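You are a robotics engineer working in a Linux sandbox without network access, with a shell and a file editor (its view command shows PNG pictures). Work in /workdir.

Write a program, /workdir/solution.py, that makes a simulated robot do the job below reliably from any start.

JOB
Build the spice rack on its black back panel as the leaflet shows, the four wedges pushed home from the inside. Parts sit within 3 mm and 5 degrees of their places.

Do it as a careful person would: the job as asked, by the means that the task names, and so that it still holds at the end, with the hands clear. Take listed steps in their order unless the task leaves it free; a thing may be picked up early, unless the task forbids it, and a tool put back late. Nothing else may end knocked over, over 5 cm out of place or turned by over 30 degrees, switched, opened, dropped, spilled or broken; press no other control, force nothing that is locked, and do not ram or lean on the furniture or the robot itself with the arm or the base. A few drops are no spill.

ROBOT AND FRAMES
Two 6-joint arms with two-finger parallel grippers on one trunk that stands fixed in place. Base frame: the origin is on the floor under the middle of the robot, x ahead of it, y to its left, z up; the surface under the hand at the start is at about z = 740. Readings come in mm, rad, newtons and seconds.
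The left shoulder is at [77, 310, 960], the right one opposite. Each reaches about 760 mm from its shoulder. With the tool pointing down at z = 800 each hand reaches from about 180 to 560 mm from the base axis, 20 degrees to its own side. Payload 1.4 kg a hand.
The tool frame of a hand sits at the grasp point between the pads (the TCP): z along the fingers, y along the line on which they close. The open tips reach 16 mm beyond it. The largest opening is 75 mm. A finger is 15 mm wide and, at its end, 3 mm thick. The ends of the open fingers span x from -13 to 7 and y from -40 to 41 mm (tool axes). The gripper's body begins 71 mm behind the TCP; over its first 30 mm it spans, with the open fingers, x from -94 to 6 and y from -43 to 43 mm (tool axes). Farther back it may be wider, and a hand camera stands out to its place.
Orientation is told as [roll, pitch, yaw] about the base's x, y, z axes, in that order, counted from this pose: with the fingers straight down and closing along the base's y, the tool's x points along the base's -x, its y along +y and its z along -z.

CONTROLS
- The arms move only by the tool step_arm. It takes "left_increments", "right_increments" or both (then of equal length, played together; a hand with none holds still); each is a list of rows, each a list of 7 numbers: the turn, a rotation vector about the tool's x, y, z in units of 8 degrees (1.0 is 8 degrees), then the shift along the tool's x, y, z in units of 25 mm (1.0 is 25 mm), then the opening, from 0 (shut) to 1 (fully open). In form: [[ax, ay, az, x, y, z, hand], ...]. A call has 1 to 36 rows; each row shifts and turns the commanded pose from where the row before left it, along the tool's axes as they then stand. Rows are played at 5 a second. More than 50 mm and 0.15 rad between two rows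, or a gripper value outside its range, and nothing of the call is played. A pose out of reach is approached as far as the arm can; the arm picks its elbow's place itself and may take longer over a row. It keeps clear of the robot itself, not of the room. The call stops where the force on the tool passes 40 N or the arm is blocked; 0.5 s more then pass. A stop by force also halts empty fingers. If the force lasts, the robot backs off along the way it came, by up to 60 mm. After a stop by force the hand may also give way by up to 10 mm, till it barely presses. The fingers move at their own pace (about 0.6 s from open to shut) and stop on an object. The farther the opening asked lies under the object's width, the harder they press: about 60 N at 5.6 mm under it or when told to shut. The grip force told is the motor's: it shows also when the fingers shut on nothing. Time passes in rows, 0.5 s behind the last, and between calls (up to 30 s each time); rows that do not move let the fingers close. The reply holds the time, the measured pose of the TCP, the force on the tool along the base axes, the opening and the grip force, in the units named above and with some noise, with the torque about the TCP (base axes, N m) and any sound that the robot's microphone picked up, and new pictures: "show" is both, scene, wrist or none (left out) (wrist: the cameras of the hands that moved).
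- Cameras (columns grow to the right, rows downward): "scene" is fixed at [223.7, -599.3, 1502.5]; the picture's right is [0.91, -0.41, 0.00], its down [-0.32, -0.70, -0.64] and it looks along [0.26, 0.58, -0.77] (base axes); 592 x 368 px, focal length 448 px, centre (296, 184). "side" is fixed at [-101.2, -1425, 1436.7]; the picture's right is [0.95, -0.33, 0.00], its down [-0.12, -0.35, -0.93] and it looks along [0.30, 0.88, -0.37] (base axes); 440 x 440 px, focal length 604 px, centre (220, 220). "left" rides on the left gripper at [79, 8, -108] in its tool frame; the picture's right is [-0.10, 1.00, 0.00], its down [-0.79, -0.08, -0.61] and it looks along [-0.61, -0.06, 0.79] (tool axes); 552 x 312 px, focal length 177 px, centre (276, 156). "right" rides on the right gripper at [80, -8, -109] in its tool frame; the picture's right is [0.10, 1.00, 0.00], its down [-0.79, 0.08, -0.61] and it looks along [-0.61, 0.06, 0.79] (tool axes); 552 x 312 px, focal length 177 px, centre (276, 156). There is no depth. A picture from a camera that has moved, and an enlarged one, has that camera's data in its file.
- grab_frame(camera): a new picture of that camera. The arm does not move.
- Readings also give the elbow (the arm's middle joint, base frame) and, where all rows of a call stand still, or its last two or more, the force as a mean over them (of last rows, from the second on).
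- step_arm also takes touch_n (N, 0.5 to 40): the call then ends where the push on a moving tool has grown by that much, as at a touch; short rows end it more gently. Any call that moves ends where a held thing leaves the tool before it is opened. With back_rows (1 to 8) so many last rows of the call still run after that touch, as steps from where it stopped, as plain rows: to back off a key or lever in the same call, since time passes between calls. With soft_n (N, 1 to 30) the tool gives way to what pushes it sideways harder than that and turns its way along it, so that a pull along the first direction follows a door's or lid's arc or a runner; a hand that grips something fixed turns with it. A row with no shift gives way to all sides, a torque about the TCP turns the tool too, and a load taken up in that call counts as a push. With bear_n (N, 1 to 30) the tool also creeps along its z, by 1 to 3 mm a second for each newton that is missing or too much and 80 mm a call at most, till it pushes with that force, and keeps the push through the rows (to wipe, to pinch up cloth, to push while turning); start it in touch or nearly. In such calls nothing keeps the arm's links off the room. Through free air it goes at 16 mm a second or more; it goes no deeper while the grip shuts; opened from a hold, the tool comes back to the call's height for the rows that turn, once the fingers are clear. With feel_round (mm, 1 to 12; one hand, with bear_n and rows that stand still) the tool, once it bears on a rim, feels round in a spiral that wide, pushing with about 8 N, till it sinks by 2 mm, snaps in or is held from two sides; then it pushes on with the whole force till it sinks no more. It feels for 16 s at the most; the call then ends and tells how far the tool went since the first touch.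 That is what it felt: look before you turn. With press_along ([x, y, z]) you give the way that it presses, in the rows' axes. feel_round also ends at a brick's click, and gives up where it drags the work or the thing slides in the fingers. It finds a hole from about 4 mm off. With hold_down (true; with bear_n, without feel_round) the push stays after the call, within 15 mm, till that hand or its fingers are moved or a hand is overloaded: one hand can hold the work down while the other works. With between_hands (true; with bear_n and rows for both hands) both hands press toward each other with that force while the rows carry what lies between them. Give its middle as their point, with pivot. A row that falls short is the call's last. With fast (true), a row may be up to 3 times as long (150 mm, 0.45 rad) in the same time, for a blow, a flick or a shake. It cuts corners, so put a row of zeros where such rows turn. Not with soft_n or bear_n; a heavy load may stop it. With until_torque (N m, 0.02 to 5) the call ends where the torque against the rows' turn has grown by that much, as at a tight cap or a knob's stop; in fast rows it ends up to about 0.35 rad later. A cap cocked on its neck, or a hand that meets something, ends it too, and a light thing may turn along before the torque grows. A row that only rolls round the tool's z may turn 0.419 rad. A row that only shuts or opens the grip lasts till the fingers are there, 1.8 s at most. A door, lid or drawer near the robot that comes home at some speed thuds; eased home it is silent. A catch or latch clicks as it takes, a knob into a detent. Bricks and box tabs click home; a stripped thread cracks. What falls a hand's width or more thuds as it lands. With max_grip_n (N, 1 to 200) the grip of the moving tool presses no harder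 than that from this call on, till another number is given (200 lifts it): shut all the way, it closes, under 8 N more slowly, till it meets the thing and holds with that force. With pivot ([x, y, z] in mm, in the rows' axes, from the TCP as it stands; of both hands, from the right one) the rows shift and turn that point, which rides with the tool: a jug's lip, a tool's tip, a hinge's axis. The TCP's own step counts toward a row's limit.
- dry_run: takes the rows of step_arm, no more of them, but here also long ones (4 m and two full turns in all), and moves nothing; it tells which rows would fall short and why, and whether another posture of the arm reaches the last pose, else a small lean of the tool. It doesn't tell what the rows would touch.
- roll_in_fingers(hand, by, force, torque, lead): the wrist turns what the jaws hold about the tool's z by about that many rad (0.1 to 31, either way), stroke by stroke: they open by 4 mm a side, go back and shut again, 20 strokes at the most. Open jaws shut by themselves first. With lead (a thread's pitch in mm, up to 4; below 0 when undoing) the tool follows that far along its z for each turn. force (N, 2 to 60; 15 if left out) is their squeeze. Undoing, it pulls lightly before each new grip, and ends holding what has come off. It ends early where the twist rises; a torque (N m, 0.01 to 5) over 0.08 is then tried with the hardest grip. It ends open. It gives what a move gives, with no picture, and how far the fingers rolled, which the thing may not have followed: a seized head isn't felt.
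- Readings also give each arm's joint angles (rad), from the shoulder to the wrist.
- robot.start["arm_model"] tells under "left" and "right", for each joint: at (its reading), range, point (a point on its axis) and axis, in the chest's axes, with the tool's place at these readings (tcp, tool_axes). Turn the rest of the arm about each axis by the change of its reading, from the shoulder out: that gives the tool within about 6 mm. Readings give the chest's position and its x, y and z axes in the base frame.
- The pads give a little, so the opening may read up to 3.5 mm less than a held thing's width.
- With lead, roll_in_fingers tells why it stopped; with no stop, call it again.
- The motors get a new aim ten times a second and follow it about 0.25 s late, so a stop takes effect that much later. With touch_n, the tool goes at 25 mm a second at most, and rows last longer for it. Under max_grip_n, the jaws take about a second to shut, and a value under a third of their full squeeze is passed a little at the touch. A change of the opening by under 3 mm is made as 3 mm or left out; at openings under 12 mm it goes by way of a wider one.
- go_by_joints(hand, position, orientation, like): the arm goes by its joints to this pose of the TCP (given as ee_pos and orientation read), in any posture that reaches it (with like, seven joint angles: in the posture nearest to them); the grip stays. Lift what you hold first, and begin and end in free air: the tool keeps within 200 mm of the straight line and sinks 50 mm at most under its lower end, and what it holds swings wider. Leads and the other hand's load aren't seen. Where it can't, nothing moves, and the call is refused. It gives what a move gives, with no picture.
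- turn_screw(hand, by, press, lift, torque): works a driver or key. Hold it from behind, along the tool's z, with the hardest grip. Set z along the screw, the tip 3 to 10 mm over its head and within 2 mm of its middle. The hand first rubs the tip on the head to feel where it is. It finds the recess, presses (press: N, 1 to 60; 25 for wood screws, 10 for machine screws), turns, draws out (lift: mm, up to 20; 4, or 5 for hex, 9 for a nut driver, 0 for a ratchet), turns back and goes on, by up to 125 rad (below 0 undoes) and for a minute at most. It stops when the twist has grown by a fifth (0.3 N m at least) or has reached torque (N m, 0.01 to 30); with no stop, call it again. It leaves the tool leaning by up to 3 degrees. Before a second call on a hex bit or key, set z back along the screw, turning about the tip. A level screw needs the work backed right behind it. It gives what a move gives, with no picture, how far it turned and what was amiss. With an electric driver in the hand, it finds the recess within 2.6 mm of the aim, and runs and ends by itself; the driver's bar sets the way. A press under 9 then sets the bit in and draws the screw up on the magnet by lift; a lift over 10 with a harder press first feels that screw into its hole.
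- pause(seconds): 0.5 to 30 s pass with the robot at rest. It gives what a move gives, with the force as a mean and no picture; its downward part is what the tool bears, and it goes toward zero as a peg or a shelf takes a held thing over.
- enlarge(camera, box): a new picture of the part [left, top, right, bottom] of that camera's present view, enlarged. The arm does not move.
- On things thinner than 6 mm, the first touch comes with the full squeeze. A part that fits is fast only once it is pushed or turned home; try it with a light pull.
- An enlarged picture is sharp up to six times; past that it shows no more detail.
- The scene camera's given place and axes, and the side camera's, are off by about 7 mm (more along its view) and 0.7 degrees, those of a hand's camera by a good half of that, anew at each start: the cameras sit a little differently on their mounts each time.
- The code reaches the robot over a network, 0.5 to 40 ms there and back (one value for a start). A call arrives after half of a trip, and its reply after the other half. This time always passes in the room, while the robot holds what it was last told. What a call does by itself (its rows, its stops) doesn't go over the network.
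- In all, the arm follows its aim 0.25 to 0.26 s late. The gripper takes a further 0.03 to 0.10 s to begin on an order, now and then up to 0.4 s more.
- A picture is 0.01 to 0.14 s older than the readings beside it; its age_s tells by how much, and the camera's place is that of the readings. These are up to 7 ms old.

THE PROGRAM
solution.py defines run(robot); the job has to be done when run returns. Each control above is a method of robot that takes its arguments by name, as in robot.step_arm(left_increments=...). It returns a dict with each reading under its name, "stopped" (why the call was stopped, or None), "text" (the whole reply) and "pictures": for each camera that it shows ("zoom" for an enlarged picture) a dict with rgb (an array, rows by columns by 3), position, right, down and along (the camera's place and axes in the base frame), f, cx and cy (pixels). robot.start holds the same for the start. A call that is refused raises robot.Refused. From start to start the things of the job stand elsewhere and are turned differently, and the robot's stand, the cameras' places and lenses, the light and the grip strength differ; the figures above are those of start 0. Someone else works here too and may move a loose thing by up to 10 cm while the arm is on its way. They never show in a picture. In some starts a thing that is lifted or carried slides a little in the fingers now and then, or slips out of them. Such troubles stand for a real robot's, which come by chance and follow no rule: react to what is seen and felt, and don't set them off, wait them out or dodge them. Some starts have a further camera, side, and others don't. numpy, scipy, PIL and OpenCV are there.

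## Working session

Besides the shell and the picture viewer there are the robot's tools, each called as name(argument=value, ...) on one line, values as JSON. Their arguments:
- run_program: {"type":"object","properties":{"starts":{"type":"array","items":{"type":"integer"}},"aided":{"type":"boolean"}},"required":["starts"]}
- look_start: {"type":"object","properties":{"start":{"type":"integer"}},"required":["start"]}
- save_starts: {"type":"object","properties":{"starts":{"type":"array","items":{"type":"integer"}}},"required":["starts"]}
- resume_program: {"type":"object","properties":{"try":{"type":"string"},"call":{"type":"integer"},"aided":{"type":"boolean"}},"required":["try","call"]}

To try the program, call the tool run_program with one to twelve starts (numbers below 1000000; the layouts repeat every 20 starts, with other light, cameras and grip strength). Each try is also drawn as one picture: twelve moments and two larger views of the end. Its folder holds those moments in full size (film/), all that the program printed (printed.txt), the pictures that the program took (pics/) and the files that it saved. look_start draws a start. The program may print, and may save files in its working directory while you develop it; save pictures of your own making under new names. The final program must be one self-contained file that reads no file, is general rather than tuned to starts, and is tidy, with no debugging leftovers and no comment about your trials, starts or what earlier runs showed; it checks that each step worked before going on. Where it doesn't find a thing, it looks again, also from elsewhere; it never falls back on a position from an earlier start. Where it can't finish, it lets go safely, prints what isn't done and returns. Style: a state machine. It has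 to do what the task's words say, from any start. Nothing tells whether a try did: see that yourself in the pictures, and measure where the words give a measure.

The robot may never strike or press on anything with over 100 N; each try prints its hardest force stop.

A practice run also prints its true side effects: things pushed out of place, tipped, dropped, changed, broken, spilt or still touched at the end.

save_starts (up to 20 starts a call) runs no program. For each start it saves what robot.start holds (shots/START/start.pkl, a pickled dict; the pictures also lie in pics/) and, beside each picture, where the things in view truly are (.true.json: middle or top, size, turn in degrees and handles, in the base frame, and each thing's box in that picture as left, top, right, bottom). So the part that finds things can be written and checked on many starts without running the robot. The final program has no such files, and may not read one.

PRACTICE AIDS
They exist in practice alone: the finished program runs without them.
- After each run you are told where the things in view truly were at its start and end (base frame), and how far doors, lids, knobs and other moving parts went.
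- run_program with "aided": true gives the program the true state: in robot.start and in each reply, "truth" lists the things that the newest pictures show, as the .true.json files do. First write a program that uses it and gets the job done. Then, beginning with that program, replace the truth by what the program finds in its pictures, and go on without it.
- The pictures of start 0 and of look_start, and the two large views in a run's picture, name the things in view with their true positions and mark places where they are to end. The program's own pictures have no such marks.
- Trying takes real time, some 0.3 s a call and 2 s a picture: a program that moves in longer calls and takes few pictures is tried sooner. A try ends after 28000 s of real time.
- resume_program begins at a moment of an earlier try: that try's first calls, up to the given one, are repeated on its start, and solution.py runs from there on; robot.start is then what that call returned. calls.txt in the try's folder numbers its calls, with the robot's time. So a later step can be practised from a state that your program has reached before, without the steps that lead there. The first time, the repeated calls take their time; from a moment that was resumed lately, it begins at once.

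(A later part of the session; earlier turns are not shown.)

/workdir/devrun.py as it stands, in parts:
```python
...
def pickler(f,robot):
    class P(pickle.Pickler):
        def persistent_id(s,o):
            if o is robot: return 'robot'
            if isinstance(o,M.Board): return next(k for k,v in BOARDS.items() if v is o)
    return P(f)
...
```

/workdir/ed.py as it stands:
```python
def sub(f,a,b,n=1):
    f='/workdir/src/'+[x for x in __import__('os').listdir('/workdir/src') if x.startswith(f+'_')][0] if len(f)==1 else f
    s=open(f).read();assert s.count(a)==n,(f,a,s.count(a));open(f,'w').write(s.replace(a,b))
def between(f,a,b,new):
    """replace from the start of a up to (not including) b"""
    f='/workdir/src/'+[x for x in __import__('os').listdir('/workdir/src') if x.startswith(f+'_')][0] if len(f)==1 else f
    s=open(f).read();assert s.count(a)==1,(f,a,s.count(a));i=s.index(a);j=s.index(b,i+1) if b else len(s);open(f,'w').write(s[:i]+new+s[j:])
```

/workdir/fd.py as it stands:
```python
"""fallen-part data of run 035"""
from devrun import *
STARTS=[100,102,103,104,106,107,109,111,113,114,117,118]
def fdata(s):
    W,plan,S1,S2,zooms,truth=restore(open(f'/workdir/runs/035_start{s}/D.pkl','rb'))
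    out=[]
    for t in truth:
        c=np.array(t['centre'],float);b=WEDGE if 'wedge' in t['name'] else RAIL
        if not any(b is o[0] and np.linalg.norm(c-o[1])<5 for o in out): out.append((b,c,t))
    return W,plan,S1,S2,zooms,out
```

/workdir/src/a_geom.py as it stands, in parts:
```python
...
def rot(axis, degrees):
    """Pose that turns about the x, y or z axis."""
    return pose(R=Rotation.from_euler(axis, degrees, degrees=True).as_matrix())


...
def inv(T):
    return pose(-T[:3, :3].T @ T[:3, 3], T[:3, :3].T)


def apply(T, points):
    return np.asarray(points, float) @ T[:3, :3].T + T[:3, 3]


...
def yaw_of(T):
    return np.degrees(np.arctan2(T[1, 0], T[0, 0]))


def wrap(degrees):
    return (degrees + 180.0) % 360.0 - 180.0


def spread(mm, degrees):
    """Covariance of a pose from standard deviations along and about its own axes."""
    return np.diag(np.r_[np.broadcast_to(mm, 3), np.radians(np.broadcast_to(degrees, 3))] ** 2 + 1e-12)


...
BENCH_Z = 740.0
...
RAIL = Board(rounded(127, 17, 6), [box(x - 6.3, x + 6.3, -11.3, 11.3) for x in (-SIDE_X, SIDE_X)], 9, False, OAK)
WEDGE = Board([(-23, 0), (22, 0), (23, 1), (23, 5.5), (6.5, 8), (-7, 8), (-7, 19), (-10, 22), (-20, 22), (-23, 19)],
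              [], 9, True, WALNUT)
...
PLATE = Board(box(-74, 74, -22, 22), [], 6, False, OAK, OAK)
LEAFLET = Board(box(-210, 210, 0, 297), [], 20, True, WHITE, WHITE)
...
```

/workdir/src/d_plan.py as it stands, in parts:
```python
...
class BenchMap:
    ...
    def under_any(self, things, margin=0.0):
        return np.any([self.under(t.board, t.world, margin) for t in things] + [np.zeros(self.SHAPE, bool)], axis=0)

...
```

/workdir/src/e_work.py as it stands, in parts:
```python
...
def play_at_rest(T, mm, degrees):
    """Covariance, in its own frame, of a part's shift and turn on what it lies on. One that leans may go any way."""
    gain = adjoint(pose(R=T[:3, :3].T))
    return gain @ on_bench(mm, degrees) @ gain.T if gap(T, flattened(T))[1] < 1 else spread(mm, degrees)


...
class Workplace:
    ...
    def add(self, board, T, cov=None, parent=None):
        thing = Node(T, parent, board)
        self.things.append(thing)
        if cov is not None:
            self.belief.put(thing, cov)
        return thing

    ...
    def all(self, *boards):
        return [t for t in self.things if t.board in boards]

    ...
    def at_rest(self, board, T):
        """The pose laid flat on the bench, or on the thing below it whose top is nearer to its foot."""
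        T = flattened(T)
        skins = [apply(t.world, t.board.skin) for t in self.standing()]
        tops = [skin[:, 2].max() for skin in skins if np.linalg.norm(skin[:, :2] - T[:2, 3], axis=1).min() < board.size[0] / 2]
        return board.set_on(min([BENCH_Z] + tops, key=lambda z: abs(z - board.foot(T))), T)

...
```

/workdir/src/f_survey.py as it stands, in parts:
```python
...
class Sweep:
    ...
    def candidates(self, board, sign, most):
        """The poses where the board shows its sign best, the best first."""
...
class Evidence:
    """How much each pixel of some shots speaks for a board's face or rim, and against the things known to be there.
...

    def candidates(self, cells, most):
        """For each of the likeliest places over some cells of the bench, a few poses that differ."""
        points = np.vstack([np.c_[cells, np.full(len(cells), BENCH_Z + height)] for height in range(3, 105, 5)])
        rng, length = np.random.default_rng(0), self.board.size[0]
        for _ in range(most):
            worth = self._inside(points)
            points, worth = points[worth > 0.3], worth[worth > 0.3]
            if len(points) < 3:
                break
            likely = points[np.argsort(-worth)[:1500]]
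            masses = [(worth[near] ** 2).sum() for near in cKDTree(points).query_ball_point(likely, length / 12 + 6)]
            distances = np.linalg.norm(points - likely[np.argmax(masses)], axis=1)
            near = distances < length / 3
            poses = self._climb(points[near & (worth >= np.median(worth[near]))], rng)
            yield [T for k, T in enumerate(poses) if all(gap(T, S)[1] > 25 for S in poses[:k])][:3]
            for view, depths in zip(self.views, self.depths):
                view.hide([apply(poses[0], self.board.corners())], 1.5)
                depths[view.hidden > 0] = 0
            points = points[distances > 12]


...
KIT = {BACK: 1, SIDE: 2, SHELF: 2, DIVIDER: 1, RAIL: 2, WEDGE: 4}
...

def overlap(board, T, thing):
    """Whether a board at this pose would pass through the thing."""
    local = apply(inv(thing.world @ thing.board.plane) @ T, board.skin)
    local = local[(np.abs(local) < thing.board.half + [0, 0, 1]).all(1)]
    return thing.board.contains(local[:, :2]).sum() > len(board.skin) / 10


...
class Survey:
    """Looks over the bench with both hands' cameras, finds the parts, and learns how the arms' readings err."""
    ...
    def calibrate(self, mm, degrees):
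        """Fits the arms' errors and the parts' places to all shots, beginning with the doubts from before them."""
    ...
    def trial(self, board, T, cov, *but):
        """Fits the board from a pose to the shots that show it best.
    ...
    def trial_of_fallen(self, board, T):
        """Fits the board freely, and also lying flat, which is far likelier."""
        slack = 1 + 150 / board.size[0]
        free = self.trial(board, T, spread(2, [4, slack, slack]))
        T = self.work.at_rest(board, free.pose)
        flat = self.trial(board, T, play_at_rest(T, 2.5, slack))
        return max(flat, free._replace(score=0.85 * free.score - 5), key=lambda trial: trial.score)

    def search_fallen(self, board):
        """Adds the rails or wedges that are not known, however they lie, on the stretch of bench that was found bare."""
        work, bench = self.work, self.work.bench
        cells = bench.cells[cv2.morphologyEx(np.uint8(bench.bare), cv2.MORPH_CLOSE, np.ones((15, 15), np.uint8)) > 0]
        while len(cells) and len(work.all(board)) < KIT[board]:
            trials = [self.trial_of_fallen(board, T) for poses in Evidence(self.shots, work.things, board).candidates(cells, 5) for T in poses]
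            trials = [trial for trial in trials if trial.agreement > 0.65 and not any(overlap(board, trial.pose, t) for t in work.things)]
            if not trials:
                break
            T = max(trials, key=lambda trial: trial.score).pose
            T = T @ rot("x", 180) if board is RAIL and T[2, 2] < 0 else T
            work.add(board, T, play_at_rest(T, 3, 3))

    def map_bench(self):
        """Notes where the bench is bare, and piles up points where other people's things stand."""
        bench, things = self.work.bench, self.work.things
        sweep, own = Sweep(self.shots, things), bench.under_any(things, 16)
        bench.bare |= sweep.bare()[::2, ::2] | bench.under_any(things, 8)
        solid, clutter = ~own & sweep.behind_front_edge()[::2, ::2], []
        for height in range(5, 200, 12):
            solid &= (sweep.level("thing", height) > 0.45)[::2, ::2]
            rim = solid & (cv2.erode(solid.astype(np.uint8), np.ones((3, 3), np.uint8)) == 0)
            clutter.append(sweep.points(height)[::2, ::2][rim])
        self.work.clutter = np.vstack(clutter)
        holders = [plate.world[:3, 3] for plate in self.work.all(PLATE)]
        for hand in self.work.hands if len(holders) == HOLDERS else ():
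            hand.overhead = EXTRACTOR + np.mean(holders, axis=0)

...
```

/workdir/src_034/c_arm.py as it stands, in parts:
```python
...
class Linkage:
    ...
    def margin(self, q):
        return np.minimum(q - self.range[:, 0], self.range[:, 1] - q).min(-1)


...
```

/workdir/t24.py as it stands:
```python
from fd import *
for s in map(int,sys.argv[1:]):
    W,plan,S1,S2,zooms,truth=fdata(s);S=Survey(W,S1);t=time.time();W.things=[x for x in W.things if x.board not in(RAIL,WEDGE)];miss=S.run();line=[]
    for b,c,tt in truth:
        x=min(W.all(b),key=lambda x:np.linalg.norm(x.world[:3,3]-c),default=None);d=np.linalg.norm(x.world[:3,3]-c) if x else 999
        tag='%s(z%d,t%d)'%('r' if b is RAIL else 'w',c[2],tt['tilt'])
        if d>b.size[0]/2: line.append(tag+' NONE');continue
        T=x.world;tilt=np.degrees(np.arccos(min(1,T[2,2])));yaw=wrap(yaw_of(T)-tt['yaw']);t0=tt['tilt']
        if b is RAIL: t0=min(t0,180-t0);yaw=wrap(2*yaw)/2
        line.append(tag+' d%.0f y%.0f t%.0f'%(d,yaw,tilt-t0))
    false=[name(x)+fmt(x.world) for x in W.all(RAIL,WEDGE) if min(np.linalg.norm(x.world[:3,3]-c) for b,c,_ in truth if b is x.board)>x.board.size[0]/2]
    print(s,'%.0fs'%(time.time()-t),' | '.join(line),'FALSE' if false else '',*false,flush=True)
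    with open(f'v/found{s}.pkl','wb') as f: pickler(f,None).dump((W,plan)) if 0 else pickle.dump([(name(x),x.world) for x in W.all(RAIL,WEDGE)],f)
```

run_program(starts=[120,121,122,123])

```text
start 120: the program ran to its end; ended at 1035 s after 1039 calls; force stops 0; side effects: none; picture: runs/036_start120/film.png
truly, at the start (base frame, mm): spice rack back middle [499.0, -40.0, 746.0], turned -95.0 degrees; birch side panel middle [500.0, 210.0, 795.0], turned 0.0 degrees; white shelf strip middle [500.0, -215.0, 776.0], turned 0.0 degrees; oak guard rail middle [328.0, 114.0, 744.0], turned 103.0 degrees; walnut wedge middle [645.0, 256.0, 751.0], turned 160.0 degrees; walnut wedge middle [620.0, 310.0, 751.0], turned -15.0 degrees; birch side panel middle [500.0, 155.0, 795.0], turned 0.0 degrees; white shelf strip middle [500.0, -270.0, 776.0], turned 0.0 degrees; oak guard rail middle [309.0, -202.0, 744.0], turned -82.0 degrees; walnut wedge middle [488.0, -335.0, 751.0], turned -18.0 degrees; walnut wedge middle [647.0, -79.0, 751.0], turned 67.0 degrees; black divider middle [500.0, 265.0, 776.0], turned 0.0 degrees; green rocker switch middle [360.0, 510.0, 760.0], turned -90.0 degrees; white rocker switch middle [440.0, 510.0, 760.0], turned -90.0 degrees; clear fuse cover middle [335.0, 630.0, 752.0], turned -90.0 degrees; yellow rocker switch middle [520.0, 510.0, 760.0], turned -90.0 degrees
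truly, at the end (base frame, mm): spice rack back middle [420.0, -39.0, 746.0], turned -93.0 degrees; birch side panel middle [425.0, 61.0, 790.0], turned -3.0 degrees; white shelf strip middle [436.0, -39.0, 782.0], turned 87.0 degrees; oak guard rail middle [389.0, -37.0, 816.0], turned 87.0 degrees; walnut wedge middle [474.0, -142.0, 832.0], turned -93.0 degrees; walnut wedge middle [393.0, 63.0, 832.0], turned 87.0 degrees; birch side panel middle [416.0, -139.0, 790.0], turned -3.0 degrees; white shelf strip middle [346.0, -35.0, 782.0], turned 87.0 degrees; oak guard rail middle [478.0, -42.0, 816.0], turned -93.0 degrees; walnut wedge middle [384.0, -137.0, 832.0], turned -93.0 degrees; walnut wedge middle [483.0, 59.0, 832.0], turned 88.0 degrees; black divider middle [390.0, -37.0, 782.0], turned -3.0 degrees; green rocker switch middle [360.0, 510.0, 760.0], turned -90.0 degrees; blue plug middle [297.0, -521.0, 747.0], turned 0.0 degrees; blue plug middle [342.0, -521.0, 747.0], turned 0.0 degrees; green plug middle [382.0, -521.0, 747.0], turned 0.0 degrees
Setback: a rail is not where it was
Setback: a wedge is not where it was
The spice rack is built.

start 121: the program ran to its end; ended at 814 s after 935 calls; force stops 0; side effects: none; picture: runs/036_start121/film.png
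truly, at the start (base frame, mm): spice rack back middle [518.0, -74.0, 746.0], turned -112.0 degrees; birch side panel middle [500.0, 160.0, 795.0], turned 0.0 degrees; white shelf strip middle [500.0, -265.0, 776.0], turned 0.0 degrees; oak guard rail middle [296.0, 80.0, 744.0], turned -89.0 degrees; walnut wedge middle [373.0, 225.0, 751.0], turned -143.0 degrees; walnut wedge middle [695.0, 181.0, 751.0], turned -15.0 degrees; birch side panel middle [500.0, 105.0, 795.0], turned 0.0 degrees; white shelf strip middle [500.0, -320.0, 776.0], turned 0.0 degrees; oak guard rail middle [320.0, -203.0, 744.0], turned -79.0 degrees; walnut wedge middle [438.0, -394.0, 751.0], turned -154.0 degrees; walnut wedge middle [341.0, -378.0, 751.0], turned -169.0 degrees; black divider middle [500.0, 215.0, 776.0], turned 0.0 degrees; green rocker switch middle [360.0, 460.0, 760.0], turned -90.0 degrees; blue plug middle [342.0, -571.0, 747.0], turned 0.0 degrees; white rocker switch middle [440.0, 460.0, 760.0], turned -90.0 degrees; green plug middle [382.0, -571.0, 747.0], turned 0.0 degrees
truly, at the end (base frame, mm): spice rack back middle [389.0, -85.0, 746.0], turned -91.0 degrees; birch side panel middle [390.0, 16.0, 790.0], turned -1.0 degrees; white shelf strip middle [404.0, -84.0, 782.0], turned 89.0 degrees; oak guard rail middle [447.0, -85.0, 816.0], turned -91.0 degrees; walnut wedge middle [357.0, 15.0, 832.0], turned 89.0 degrees; walnut wedge middle [448.0, 15.0, 832.0], turned 89.0 degrees; birch side panel middle [387.0, -184.0, 790.0], turned -1.0 degrees; white shelf strip middle [314.0, -83.0, 782.0], turned 89.0 degrees; oak guard rail middle [357.0, -84.0, 816.0], turned -91.0 degrees; walnut wedge middle [355.0, -185.0, 832.0], turned -91.0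 degrees; walnut wedge middle [445.0, -186.0, 832.0], turned -91.0 degrees; black divider middle [359.0, -84.0, 782.0], turned -1.0 degrees; green rocker switch middle [360.0, 460.0, 760.0], turned -90.0 degrees; white rocker switch middle [440.0, 460.0, 760.0], turned -90.0 degrees; blue plug middle [297.0, -571.0, 747.0], turned 0.0 degrees; blue plug middle [342.0, -571.0, 747.0], turned 0.0 degrees
The spice rack is built.

start 122: the program ran to its end; ended at 914 s after 1000 calls; force stops 0; side effects: none; picture: runs/036_start122/film.png
truly, at the start (base frame, mm): spice rack back middle [530.0, -10.0, 746.0], turned 93.0 degrees; birch side panel middle [500.0, 210.0, 795.0], turned 0.0 degrees; white shelf strip middle [500.0, -215.0, 776.0], turned 0.0 degrees; oak guard rail middle [321.0, 122.0, 744.0], turned -104.0 degrees; walnut wedge middle [384.0, 324.0, 751.0], turned 114.0 degrees; walnut wedge middle [667.0, 199.0, 751.0], turned -18.0 degrees; birch side panel middle [500.0, 155.0, 795.0], turned 0.0 degrees; white shelf strip middle [500.0, -270.0, 776.0], turned 0.0 degrees; oak guard rail middle [318.0, -216.0, 744.0], turned 86.0 degrees; walnut wedge middle [303.0, -388.0, 751.0], turned -104.0 degrees; walnut wedge middle [385.0, -374.0, 751.0], turned 50.0 degrees; black divider middle [500.0, 265.0, 776.0], turned 0.0 degrees; blue plug middle [342.0, -521.0, 747.0], turned 0.0 degrees; green plug middle [382.0, -521.0, 747.0], turned 0.0 degrees; blue plug middle [297.0, -521.0, 747.0], turned 0.0 degrees; green plug middle [427.0, -521.0, 747.0], turned 0.0 degrees
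truly, at the end (base frame, mm): spice rack back middle [408.0, -36.0, 746.0], turned 91.0 degrees; birch side panel middle [410.0, -136.0, 790.0], turned -179.0 degrees; white shelf strip middle [393.0, -36.0, 782.0], turned 91.0 degrees; oak guard rail middle [350.0, -38.0, 816.0], turned -89.0 degrees; walnut wedge middle [348.0, 63.0, 832.0], turned 91.0 degrees; walnut wedge middle [438.0, 65.0, 832.0], turned 91.0 degrees; birch side panel middle [406.0, 64.0, 790.0], turned -179.0 degrees; white shelf strip middle [483.0, -35.0, 782.0], turned 91.0 degrees; oak guard rail middle [440.0, -36.0, 817.0], turned 91.0 degrees; walnut wedge middle [352.0, -138.0, 832.0], turned -89.0 degrees; walnut wedge middle [442.0, -136.0, 832.0], turned -89.0 degrees; black divider middle [438.0, -36.0, 782.0], turned 1.0 degrees; green rocker switch middle [360.0, 510.0, 760.0], turned -90.0 degrees; blue plug middle [297.0, -521.0, 747.0], turned 0.0 degrees; blue plug middle [342.0, -521.0, 747.0], turned 0.0 degrees; green plug middle [382.0, -521.0, 747.0], turned 0.0 degrees
The spice rack is built.

start 123: the program ran to its end; ended at 912 s after 1027 calls; force stops 0; side effects: none; picture: runs/036_start123/film.png
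truly, at the start (base frame, mm): spice rack back middle [462.0, -14.0, 746.0], turned -91.0 degrees; birch side panel middle [450.0, 210.0, 795.0], turned 0.0 degrees; white shelf strip middle [450.0, -215.0, 776.0], turned 0.0 degrees; oak guard rail middle [278.0, 142.0, 744.0], turned -87.0 degrees; walnut wedge middle [289.0, 347.0, 751.0], turned 77.0 degrees; walnut wedge middle [591.0, 291.0, 751.0], turned -119.0 degrees; birch side panel middle [450.0, 155.0, 795.0], turned 0.0 degrees; white shelf strip middle [450.0, -270.0, 776.0], turned 0.0 degrees; oak guard rail middle [275.0, -205.0, 744.0], turned -84.0 degrees; walnut wedge middle [581.0, -181.0, 751.0], turned -6.0 degrees; walnut wedge middle [452.0, -393.0, 751.0], turned -31.0 degrees; black divider middle [450.0, 265.0, 776.0], turned 0.0 degrees; green rocker switch middle [310.0, 510.0, 760.0], turned -90.0 degrees; white rocker switch middle [390.0, 510.0, 760.0], turned -90.0 degrees; clear fuse cover middle [285.0, 630.0, 752.0], turned -90.0 degrees; yellow rocker switch middle [470.0, 510.0, 760.0], turned -90.0 degrees
truly, at the end (base frame, mm): spice rack back middle [417.0, -26.0, 746.0], turned -88.0 degrees; birch side panel middle [413.0, 74.0, 790.0], turned 2.0 degrees; white shelf strip middle [432.0, -25.0, 782.0], turned 92.0 degrees; oak guard rail middle [385.0, -27.0, 816.0], turned -88.0 degrees; walnut wedge middle [381.0, 73.0, 832.0], turned 92.0 degrees; walnut wedge middle [480.0, -124.0, 832.0], turned -88.0 degrees; birch side panel middle [422.0, -126.0, 790.0], turned 2.0 degrees; white shelf strip middle [342.0, -29.0, 782.0], turned 92.0 degrees; oak guard rail middle [475.0, -24.0, 816.0], turned -87.0 degrees; walnut wedge middle [471.0, 77.0, 832.0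], turned 92.0 degrees; walnut wedge middle [390.0, -128.0, 832.0], turned -88.0 degrees; black divider middle [387.0, -27.0, 782.0], turned 2.0 degrees; green rocker switch middle [310.0, 510.0, 760.0], turned -90.0 degrees; blue plug middle [292.0, -521.0, 747.0], turned 0.0 degrees; green plug middle [332.0, -521.0, 747.0], turned 0.0 degrees; white rocker switch middle [390.0, 510.0, 760.0], turned -90.0 degrees
The spice rack is built.
```

View /workdir/runs/036_start120/film.png

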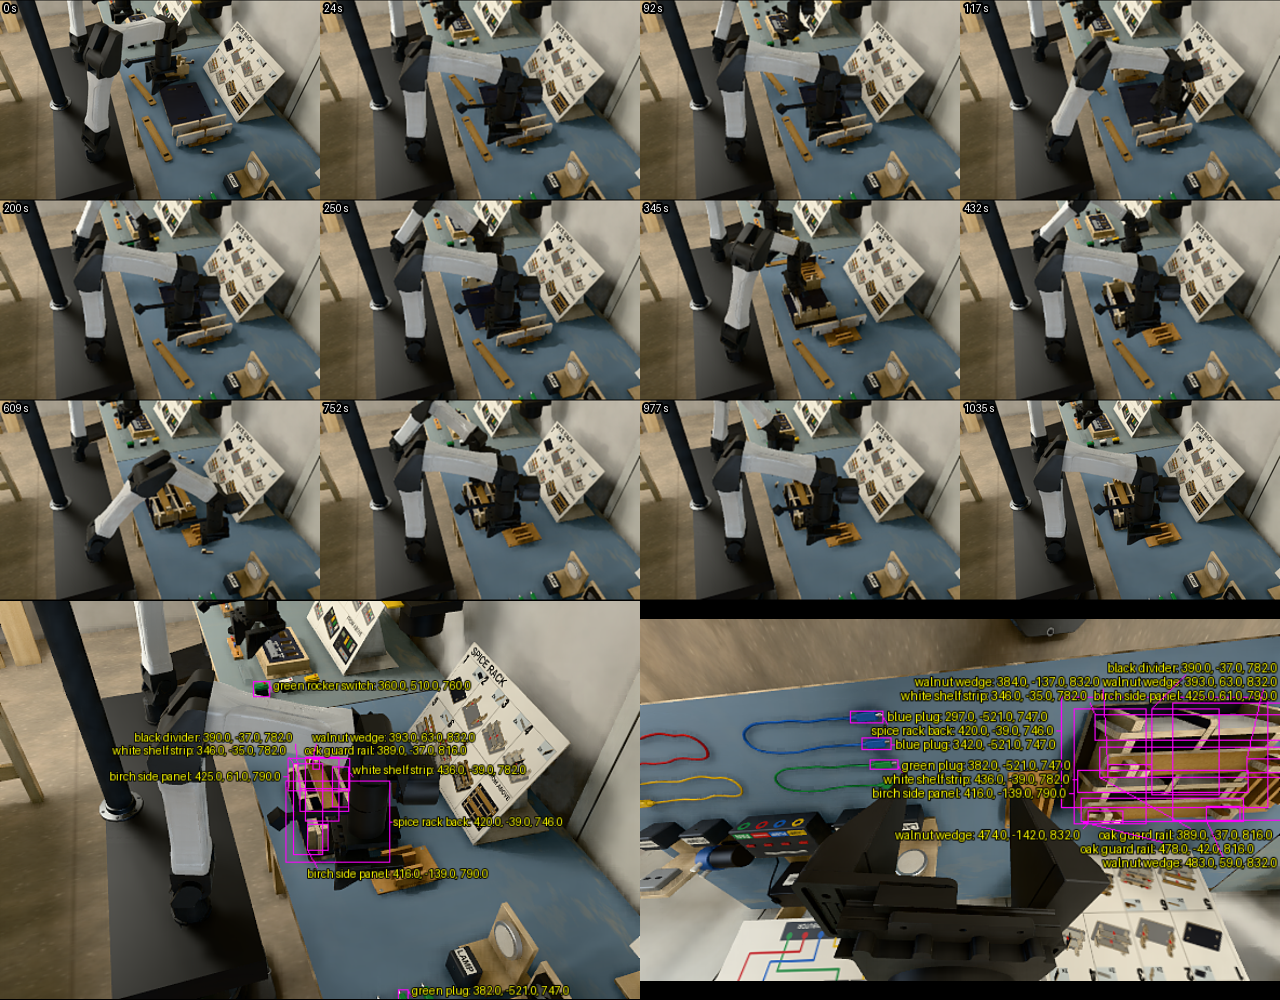

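```bash
cd /workdir; export OMP_NUM_THREADS=1 OPENBLAS_NUM_THREADS=1; (python3 t24.py 100 102 103 104 106 107 > v/a.txt 2>&1 & python3 t24.py 109 111 113 114 117 118 > v/b.txt 2>&1; wait); cat v/a.txt v/b.txt
```

```text
100 58s r(z800,t29) d1 y-0 t0 | w(z744,t90) d3 y-1 t-0 | w(z756,t90) NONE | r(z753,t2) NONE | w(z750,t90) NONE | w(z751,t0) d2 y3 t0 
102 77s r(z772,t180) d1 y0 t0 | w(z751,t0) d3 y-1 t0 | w(z744,t90) d3 y-1 t0 | r(z772,t0) d2 y0 t0 | w(z751,t0) d2 y-0 t0 | w(z744,t90) d2 y0 t0 
103 87s r(z752,t30) d2 y0 t-30 | w(z757,t0) d2 y-180 t42 | w(z750,t91) d2 y1 t-0 | r(z744,t0) d1 y-0 t0 | w(z763,t0) NONE | w(z756,t90) NONE 
104 86s r(z772,t0) d1 y0 t0 | w(z744,t90) d1 y1 t-0 | w(z781,t46) d3 y-1 t-3 | r(z744,t0) d1 y-0 t0 | w(z756,t90) NONE | w(z756,t90) NONE 
106 91s r(z748,t13) d1 y0 t0 | w(z744,t90) d2 y0 t-0 | w(z744,t90) d1 y-2 t0 | r(z744,t0) d1 y-0 t0 | w(z744,t90) d1 y0 t-0 | w(z744,t90) d1 y-0 t0 
107 80s r(z748,t12) d1 y0 t0 | w(z756,t90) NONE | w(z744,t90) d9 y-27 t-0 | r(z744,t0) d2 y-0 t0 | w(z757,t0) d1 y2 t0 | w(z751,t0) d1 y1 t0 
109 53s r(z748,t4) d2 y-1 t-4 | w(z750,t90) NONE | w(z756,t90) NONE | r(z772,t0) d1 y-1 t0 | w(z748,t67) d2 y-1 t-1 | w(z757,t0) NONE 
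111 45s r(z766,t4) d2 y-0 t0 | w(z756,t90) NONE | w(z763,t0) NONE | r(z744,t0) d11 y-0 t0 | w(z757,t0) d2 y178 t43 | w(z750,t90) NONE 
113 70s r(z749,t3) d2 y0 t-3 | w(z763,t0) NONE | r(z755,t175) d0 y-1 t-0 | w(z750,t90) NONE | w(z751,t0) d3 y-180 t54 | w(z779,t0) d2 y0 t0 
114 70s r(z757,t19) d1 y0 t-1 | w(z744,t90) d2 y-0 t-0 | w(z744,t90) NONE | r(z785,t19) d1 y-0 t-0 | w(z756,t90) NONE | w(z758,t151) NONE 
117 70s r(z794,t157) d1 y0 t0 | w(z744,t90) d1 y-0 t0 | w(z772,t90) NONE | r(z751,t22) d1 y-0 t-1 | w(z751,t0) NONE | w(z753,t90) NONE 
118 76s r(z766,t85) d2 y0 t-0 | w(z751,t0) d21 y-33 t92 | w(z751,t90) NONE | r(z744,t180) d12 y-0 t0 | w(z763,t90) d2 y22 t-0 | w(z763,t0) NONE 
```

```bash
cd /workdir; cat > t25.py <<'E'
from fd import *
def setup(s):
    W,plan,S1,S2,zooms,truth=fdata(s);S=Survey(W,S1);W.things=[x for x in W.things if x.board not in(RAIL,WEDGE)]
    S.calibrate(3,1.5);S.search_fallen(RAIL);S.calibrate(5,2)
    return W,plan,S,S2,truth
def tag(T,truth,b=WEDGE):
    d,tt=min(((np.linalg.norm(c-T[:3,3]),tt) for bb,c,tt in truth if bb is b),key=lambda x:x[0]);tilt=np.degrees(np.arccos(min(1,T[2,2])));yaw=wrap(yaw_of(T)-tt['yaw'])
    return 'd%.0f y%.0f t%.0f(z%d,t%d)'%(d,yaw,tilt-tt['tilt'],tt['centre'][2],tt['tilt']) if d<b.size[0]/2 else 'x(%.0f %.0f %.0f)'%tuple(T[:3,3])
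if __name__=='__main__':
  for s in map(int,sys.argv[1:]):
    W,plan,S,S2,truth=setup(s)
    with open(f'v/pre{s}.pkl','wb') as f: pickler(f,None).dump((W,plan,S,S2)) if 0 else None
    bench=W.bench;cells = bench.cells[cv2.morphologyEx(np.uint8(bench.bare), cv2.MORPH_CLOSE, np.ones((15, 15), np.uint8)) > 0]
    print(s,[(tt['centre'],tt['tilt']) for b,c,tt in truth if b is WEDGE])
    E=Evidence(S.shots,W.things,WEDGE)
    for poses in E.candidates(cells,7):
        line=[]
        for T in poses:
            slack = 1 + 150 / 46
            free = S.trial(WEDGE, T, spread(2, [4, slack, slack]));T2=W.at_rest(WEDGE,free.pose);flat=S.trial(WEDGE,T2,play_at_rest(T2,2.5,slack))
            line.append('%s -> %.0f/%.2f %s; flat %.0f/%.2f %s %s'%(tag(T,truth),free.score,free.agreement,tag(free.pose,truth),flat.score,flat.agreement,tag(flat.pose,truth),'OV' if any(overlap(WEDGE,flat.pose,t) for t in W.things) else ''))
        print('  ','\n      '.join(line),flush=True)
E
export OMP_NUM_THREADS=1 OPENBLAS_NUM_THREADS=1; (python3 t25.py 100 103  > v/a.txt 2>&1 & python3 t25.py 109 111  > v/b.txt 2>&1; wait); cat v/a.txt v/b.txt
```

```text
100 [([605.0, 192.0, 744.0], 90), ([398.0, 43.0, 756.0], 90), ([466.0, -229.0, 750.0], 90), ([540.0, -66.0, 751.0], 0)]
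   d3 y-0 t5(z744,t90) -> 152/0.77 d4 y-1 t1(z744,t90); flat 210/0.78 d3 y-1 t-0(z744,t90) 
      d13 y-15 t11(z744,t90) -> 122/0.65 d12 y-19 t13(z744,t90); flat 131/0.55 d14 y-10 t-0(z744,t90) 
   x(535 -453 824) -> 45/0.29 x(537 -452 825); flat 4/0.02 x(539 -452 751) 
      x(538 -452 821) -> 42/0.26 x(539 -452 823); flat 8/0.04 x(538 -456 751) 
      x(530 -441 834) -> 38/0.19 x(526 -443 832); flat 8/0.04 x(525 -445 751) 
   x(577 -452 785) -> 41/0.16 x(581 -451 788); flat 31/0.10 x(585 -451 745) 
      x(573 -456 795) -> 26/0.09 x(574 -456 796); flat 25/0.16 x(582 -456 751) 
      x(577 -454 788) -> 25/0.11 x(578 -459 790); flat 28/0.10 x(581 -456 751) 
   x(511 -434 822) -> 34/0.24 x(507 -434 818); flat 12/0.10 x(513 -434 763) 
      x(508 -442 841) -> 39/0.32 x(506 -443 842); flat 5/0.17 x(508 -441 763) 
   x(581 -449 833) -> 40/0.16 x(581 -448 830); flat 27/0.10 x(573 -448 751) 
      x(585 -454 827) -> 32/0.18 x(587 -451 828); flat 23/0.14 x(586 -449 763) 
      x(578 -453 847) -> 25/0.10 x(575 -449 845); flat 18/0.09 x(572 -453 763) 
   d3 y10 t23(z751,t0) -> 88/0.70 d7 y6 t17(z751,t0); flat 80/0.54 d13 y-2 t0(z751,t0) 
      d7 y18 t167(z751,t0) -> 80/0.75 d6 y22 t164(z751,t0); flat 74/0.72 d5 y26 t180(z751,t0) 
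      d6 y-15 t13(z751,t0) -> 106/0.80 d4 y-11 t13(z751,t0); flat 105/0.68 d3 y-4 t0(z751,t0) 
   x(381 29 743) -> 56/0.76 x(379 27 747); flat 0/nan x(379 27 744) OV
      x(389 23 744) -> 53/0.58 x(388 24 746); flat 0/nan x(388 24 744) OV
      x(383 24 744) -> 58/0.76 x(381 25 748); flat 0/nan x(381 25 744) OV
103 [([400.0, 232.0, 757.0], 0), ([528.0, 245.0, 750.0], 91), ([487.0, -159.0, 763.0], 0), ([371.0, 28.0, 756.0], 90)]
   d3 y-0 t3(z750,t91) -> 311/0.86 d2 y1 t-0(z750,t91); flat 177/0.66 d2 y-11 t-1(z750,t91) 
      d8 y29 t10(z750,t91) -> 187/0.69 d7 y25 t5(z750,t91); flat 126/0.58 d12 y24 t-1(z750,t91) 
   d4 y3 t13(z757,t0) -> 254/0.91 d1 y2 t3(z757,t0); flat 314/0.92 d1 y1 t0(z757,t0) OV
      d15 y-177 t151(z757,t0) -> 199/0.90 d9 y-179 t156(z757,t0); flat 155/0.57 d6 y-177 t180(z757,t0) OV
      d5 y171 t53(z757,t0) -> 167/0.90 d3 y178 t47(z757,t0); flat 129/0.66 d7 y98 t90(z757,t0) 
   x(532 -454 809) -> 31/0.26 x(535 -451 807); flat 10/0.19 x(536 -449 751) 
      x(532 -451 809) -> 54/0.18 x(541 -450 807); flat 39/0.36 x(543 -453 763) 
      x(534 -449 822) -> 69/0.27 x(540 -448 820); flat 11/0.11 x(540 -449 751) 
   d4 y-4 t-1(z756,t90) -> 120/0.83 d3 y-2 t-3(z756,t90); flat 109/0.75 d1 y-1 t-0(z756,t90) OV
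   d1 y1 t1(z763,t0) -> 118/0.86 d1 y1 t2(z763,t0); flat 118/0.84 d1 y-0 t0(z763,t0) OV
      d13 y-1 t160(z763,t0) -> 83/0.77 d12 y2 t161(z763,t0); flat 71/0.69 d12 y-1 t180(z763,t0) OV
   x(480 -372 803) -> 21/0.09 x(478 -372 803); flat 2/0.00 x(478 -373 745) 
      x(492 -380 796) -> 20/0.10 x(496 -378 796); flat 1/0.00 x(495 -378 745) 
      x(487 -380 802) -> 17/0.08 x(489 -378 803); flat 1/0.00 x(489 -378 745) 
   x(479 -403 813) -> 7/0.03 x(478 -404 814); flat 4/0.03 x(478 -404 751) 
      x(472 -404 823) -> 12/0.09 x(471 -404 823); flat 10/0.11 x(467 -403 763) 
      x(486 -412 810) -> 8/0.02 x(485 -411 809); flat 3/0.00 x(485 -411 763) 
109 [([430.0, 227.0, 750.0], 90), ([464.0, -7.0, 756.0], 90), ([579.0, -264.0, 748.0], 67), ([449.0, -284.0, 757.0], 0)]
   d1 y1 t5(z757,t0) -> 250/0.90 d2 y0 t2(z757,t0); flat 256/0.87 d1 y-0 t0(z757,t0) OV
      d12 y3 t158(z757,t0) -> 185/0.78 d10 y2 t165(z757,t0); flat 109/0.53 d6 y2 t180(z757,t0) OV
   d1 y-0 t-6(z748,t67) -> 203/0.92 d2 y-1 t-1(z748,t67); flat 122/0.68 d5 y-0 t23(z748,t67) 
      d9 y-12 t56(z748,t67) -> 127/0.72 d9 y-19 t49(z748,t67); flat 107/0.64 d12 y-17 t23(z748,t67) 
   d4 y-0 t0(z756,t90) -> 97/0.86 d0 y-0 t2(z756,t90); flat 97/0.72 d1 y0 t-0(z756,t90) OV
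   x(539 -448 820) -> 38/0.18 x(540 -447 820); flat 19/0.05 x(540 -444 763) 
      x(529 -448 834) -> 45/0.21 x(526 -448 831); flat 12/0.12 x(529 -451 763) 
      x(535 -452 831) -> 49/0.33 x(535 -453 829); flat 18/0.10 x(531 -454 751) 
   d14 y26 t10(z750,t90) -> 57/0.71 d13 y25 t-0(z750,t90); flat 77/0.73 d11 y25 t-0(z750,t90) OV
      d13 y-95 t-2(z750,t90) -> 32/0.53 d16 y-89 t-7(z750,t90); flat 59/0.39 d15 y-90 t0(z750,t90) OV
      d10 y39 t19(z750,t90) -> 16/0.35 d13 y42 t16(z750,t90); flat 38/0.29 d20 y101 t-0(z750,t90) OV
   x(562 -456 812) -> 33/0.12 x(562 -455 812); flat 19/0.07 x(564 -459 763) 
      x(561 -441 810) -> 38/0.12 x(562 -441 808); flat 34/0.19 x(563 -443 763) 
      x(576 -455 788) -> 29/0.15 x(578 -455 791); flat 29/0.22 x(583 -458 763) 
   x(510 -285 743) -> 37/0.57 x(513 -284 744); flat 46/0.61 x(511 -284 744) OV
      x(500 -272 739) -> 11/nan x(500 -272 739); flat 21/0.54 x(502 -274 745) OV
      x(501 -277 744) -> 19/0.42 x(501 -276 741); flat 25/0.44 x(501 -277 744) OV
111 [([377.0, -32.0, 756.0], 90), ([349.0, -29.0, 763.0], 0), ([432.0, -250.0, 757.0], 0), ([568.0, -315.0, 750.0], 90)]
   d3 y-1 t4(z757,t0) -> 298/0.90 d2 y-1 t1(z757,t0); flat 289/0.89 d2 y-1 t0(z757,t0) OV
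      d11 y-179 t160(z757,t0) -> 218/0.91 d9 y-178 t158(z757,t0); flat 188/0.66 d7 y-177 t180(z757,t0) 
      d6 y172 t53(z757,t0) -> 244/0.87 d2 y178 t43(z757,t0); flat 170/0.59 d4 y-176 t0(z757,t0) OV
   d3 y4 t-9(z756,t90) -> 142/0.76 d3 y1 t-7(z756,t90); flat 161/0.73 d2 y-0 t0(z756,t90) OV
      d12 y-11 t2(z756,t90) -> 86/0.66 d11 y-5 t7(z756,t90); flat 121/0.56 d12 y-9 t0(z756,t90) OV
   d5 y10 t-13(z750,t90) -> 158/0.86 d5 y7 t-2(z750,t90); flat 170/0.80 d1 y1 t0(z750,t90) OV
      d10 y-16 t-55(z750,t90) -> 92/0.77 d10 y-19 t-45(z750,t90); flat 44/0.36 d8 y-25 t-90(z750,t90) OV
      d13 y23 t-11(z750,t90) -> 75/0.83 d11 y21 t-10(z750,t90); flat 72/0.62 d10 y19 t0(z750,t90) OV
   x(580 -501 811) -> 19/0.10 x(580 -501 810); flat 7/0.12 x(580 -499 751) 
      x(586 -507 823) -> 49/0.17 x(587 -506 822); flat 22/0.46 x(594 -505 763) 
      x(582 -499 830) -> 40/0.21 x(585 -497 828); flat 15/0.38 x(586 -496 751) 
   x(705 -49 796) -> 46/nan x(705 -47 794); flat 0/nan x(705 -47 744) 
      x(706 -53 796) -> 37/nan x(706 -55 792); flat 0/nan x(706 -55 744) 
      x(695 -46 805) -> 58/nan x(697 -46 802); flat 0/nan x(697 -46 744) 
   x(712 -60 809) -> 114/nan x(713 -59 809); flat 0/nan x(713 -59 744) 
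      x(710 -55 813) -> 133/nan x(712 -55 812); flat 0/nan x(712 -55 744) 
      x(702 -57 817) -> 41/nan x(705 -58 816); flat 0/nan x(705 -58 744) 
   x(476 170 758) -> 40/0.50 x(474 171 761); flat 34/0.39 x(472 169 751) OV
      x(454 174 756) -> 45/0.45 x(456 173 758); flat 25/0.35 x(456 174 750) OV
      x(455 175 755) -> 27/0.54 x(454 173 752); flat 26/0.35 x(454 170 750) OV
```

```bash
cd /workdir; cat > e8.py <<'E'
from ed import *
sub('f','''def overlap(board, T, thing):
    """Whether a board at this pose would pass through the thing."""
    local = apply(inv(thing.world @ thing.board.plane) @ T, board.skin)
    local = local[(np.abs(local) < thing.board.half + [0, 0, 1]).all(1)]
''','''def overlap(board, T, thing, margin=1.0):
    """Whether a board at this pose would pass through the thing, thickened by the margin."""
    local = apply(inv(thing.world @ thing.board.plane) @ T, board.skin)
    local = local[(np.abs(local) < thing.board.half + [0, 0, margin]).all(1)]
''')
sub('f','''    def candidates(self, cells, most):
        """For each of the likeliest places over some cells of the bench, a few poses that differ."""
        points = np.vstack([np.c_[cells, np.full(len(cells), BENCH_Z + height)] for height in range(3, 105, 5)])
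''','''    def candidates(self, points, most):
        """For each of the likeliest places among some points, a few poses that differ."""
''')
between('f','    def search_fallen(self, board):','    def map_bench','''    def landing_places(self):
        """Points close over the bench where it was found bare, and over the kit and its holders."""
        work, bench = self.work, self.work.bench
        bare = cv2.morphologyEx(np.uint8(bench.bare), cv2.MORPH_CLOSE, np.ones((15, 15), np.uint8)) > 0
        low, high = bare & ~bench.under_any(work.all(LEAFLET), -20), bench.under_any(work.all(PLATE, *KIT), 15)
        layers = [(bench.cells[low if height < 25 else high], BENCH_Z + height) for height in range(3, 105, 5)]
        return np.vstack([np.c_[cells, np.full(len(cells), z)] for cells, z in layers])

    def search_fallen(self, board):
        """Adds the rails or wedges that are not known, however they lie."""
        work = self.work
        while work.bench.bare.any() and len(work.all(board)) < KIT[board]:
            candidates = Evidence(self.shots, work.things, board).candidates(self.landing_places(), 5)
            trials = [self.trial_of_fallen(board, T) for poses in candidates for T in poses]
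            trials = [trial for trial in trials
                      if trial.agreement > 0.62 and not any(overlap(board, trial.pose, t, -1.5) for t in work.things)]
            if not trials:
                break
            T = max(trials, key=lambda trial: trial.score).pose
            T = T @ rot("x", 180) if board is RAIL and T[2, 2] < 0 else T
            work.add(board, T, play_at_rest(T, 3, 3))

''')
E
python3 e8.py; export OMP_NUM_THREADS=1 OPENBLAS_NUM_THREADS=1; (python3 t24.py 100 102 103 104 106 107 > v/a.txt 2>&1 & python3 t24.py 109 111 113 114 117 118 > v/b.txt 2>&1; wait); cat v/a.txt v/b.txt
```

```text
100 70s r(z800,t29) d1 y-0 t0 | w(z744,t90) d3 y-1 t-0 | w(z756,t90) NONE | r(z753,t2) d3 y-0 t-1 | w(z750,t90) NONE | w(z751,t0) d2 y2 t0 
102 78s r(z772,t180) d1 y0 t0 | w(z751,t0) d3 y-1 t0 | w(z744,t90) d4 y-1 t0 | r(z772,t0) d2 y0 t0 | w(z751,t0) d2 y-1 t0 | w(z744,t90) d2 y0 t0 
103 76s r(z752,t30) d2 y0 t-30 | w(z757,t0) d1 y1 t0 | w(z750,t91) d3 y1 t-0 | r(z744,t0) d1 y-0 t0 | w(z763,t0) d1 y-0 t0 | w(z756,t90) d1 y-1 t-0 
104 78s r(z772,t0) d1 y0 t0 | w(z744,t90) d1 y1 t-0 | w(z781,t46) d1 y1 t-5 | r(z744,t0) d1 y-0 t0 | w(z756,t90) d0 y-1 t-0 | w(z756,t90) d1 y3 t0 
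106 80s r(z748,t13) d1 y0 t0 | w(z744,t90) d2 y0 t0 | w(z744,t90) d1 y-2 t0 | r(z744,t0) d1 y-0 t0 | w(z744,t90) d1 y1 t-0 | w(z744,t90) d1 y0 t0 
107 80s r(z748,t12) d1 y0 t0 | w(z756,t90) d1 y1 t-0 | w(z744,t90) NONE | r(z744,t0) d2 y-0 t0 | w(z757,t0) d1 y2 t0 | w(z751,t0) d1 y1 t0 FALSE wedge(500.8 -261.4 744.5 | -90.0 -0.0 1.1)
109 82s r(z748,t4) d2 y-1 t-4 | w(z750,t90) NONE | w(z756,t90) d1 y0 t-0 | r(z772,t0) d1 y-1 t0 | w(z748,t67) d1 y-2 t-1 | w(z757,t0) d1 y-0 t0 
111 76s r(z766,t4) d2 y-0 t0 | w(z756,t90) d2 y-0 t0 | w(z763,t0) NONE | r(z744,t0) d11 y-0 t0 | w(z757,t0) d2 y-1 t0 | w(z750,t90) d1 y0 t0 
113 77s r(z749,t3) d2 y0 t-3 | w(z763,t0) NONE | r(z755,t175) d0 y-1 t-0 | w(z750,t90) d1 y-0 t0 | w(z751,t0) d1 y1 t0 | w(z779,t0) d2 y0 t0 FALSE wedge(508.1 -206.6 744.5 | -90.0 -0.0 -1.9)
114 77s r(z757,t19) d1 y0 t-1 | w(z744,t90) d2 y-0 t-0 | w(z744,t90) NONE | r(z785,t19) d1 y-0 t-0 | w(z756,t90) d2 y0 t0 | w(z758,t151) NONE FALSE wedge(509.7 -188.5 735.9 | 46.1 -56.1 -90.4) wedge(461.0 -263.2 744.5 | -90.0 -0.0 -0.0)
117 75s r(z794,t157) d0 y0 t0 | w(z744,t90) d1 y-0 t0 | w(z772,t90) d1 y1 t-0 | r(z751,t22) d3 y-0 t-0 | w(z751,t0) NONE | w(z753,t90) d4 y-1 t-6 FALSE wedge(442.9 -223.1 750.5 | -90.0 -0.0 178.9)
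118 77s r(z766,t85) d2 y0 t-0 | w(z751,t0) d1 y1 t0 | w(z751,t90) NONE | r(z744,t180) d12 y-0 t0 | w(z763,t90) d2 y19 t-0 | w(z763,t0) d1 y-0 t0 FALSE wedge(494.1 100.0 744.5 | 90.0 0.0 0.6)
```

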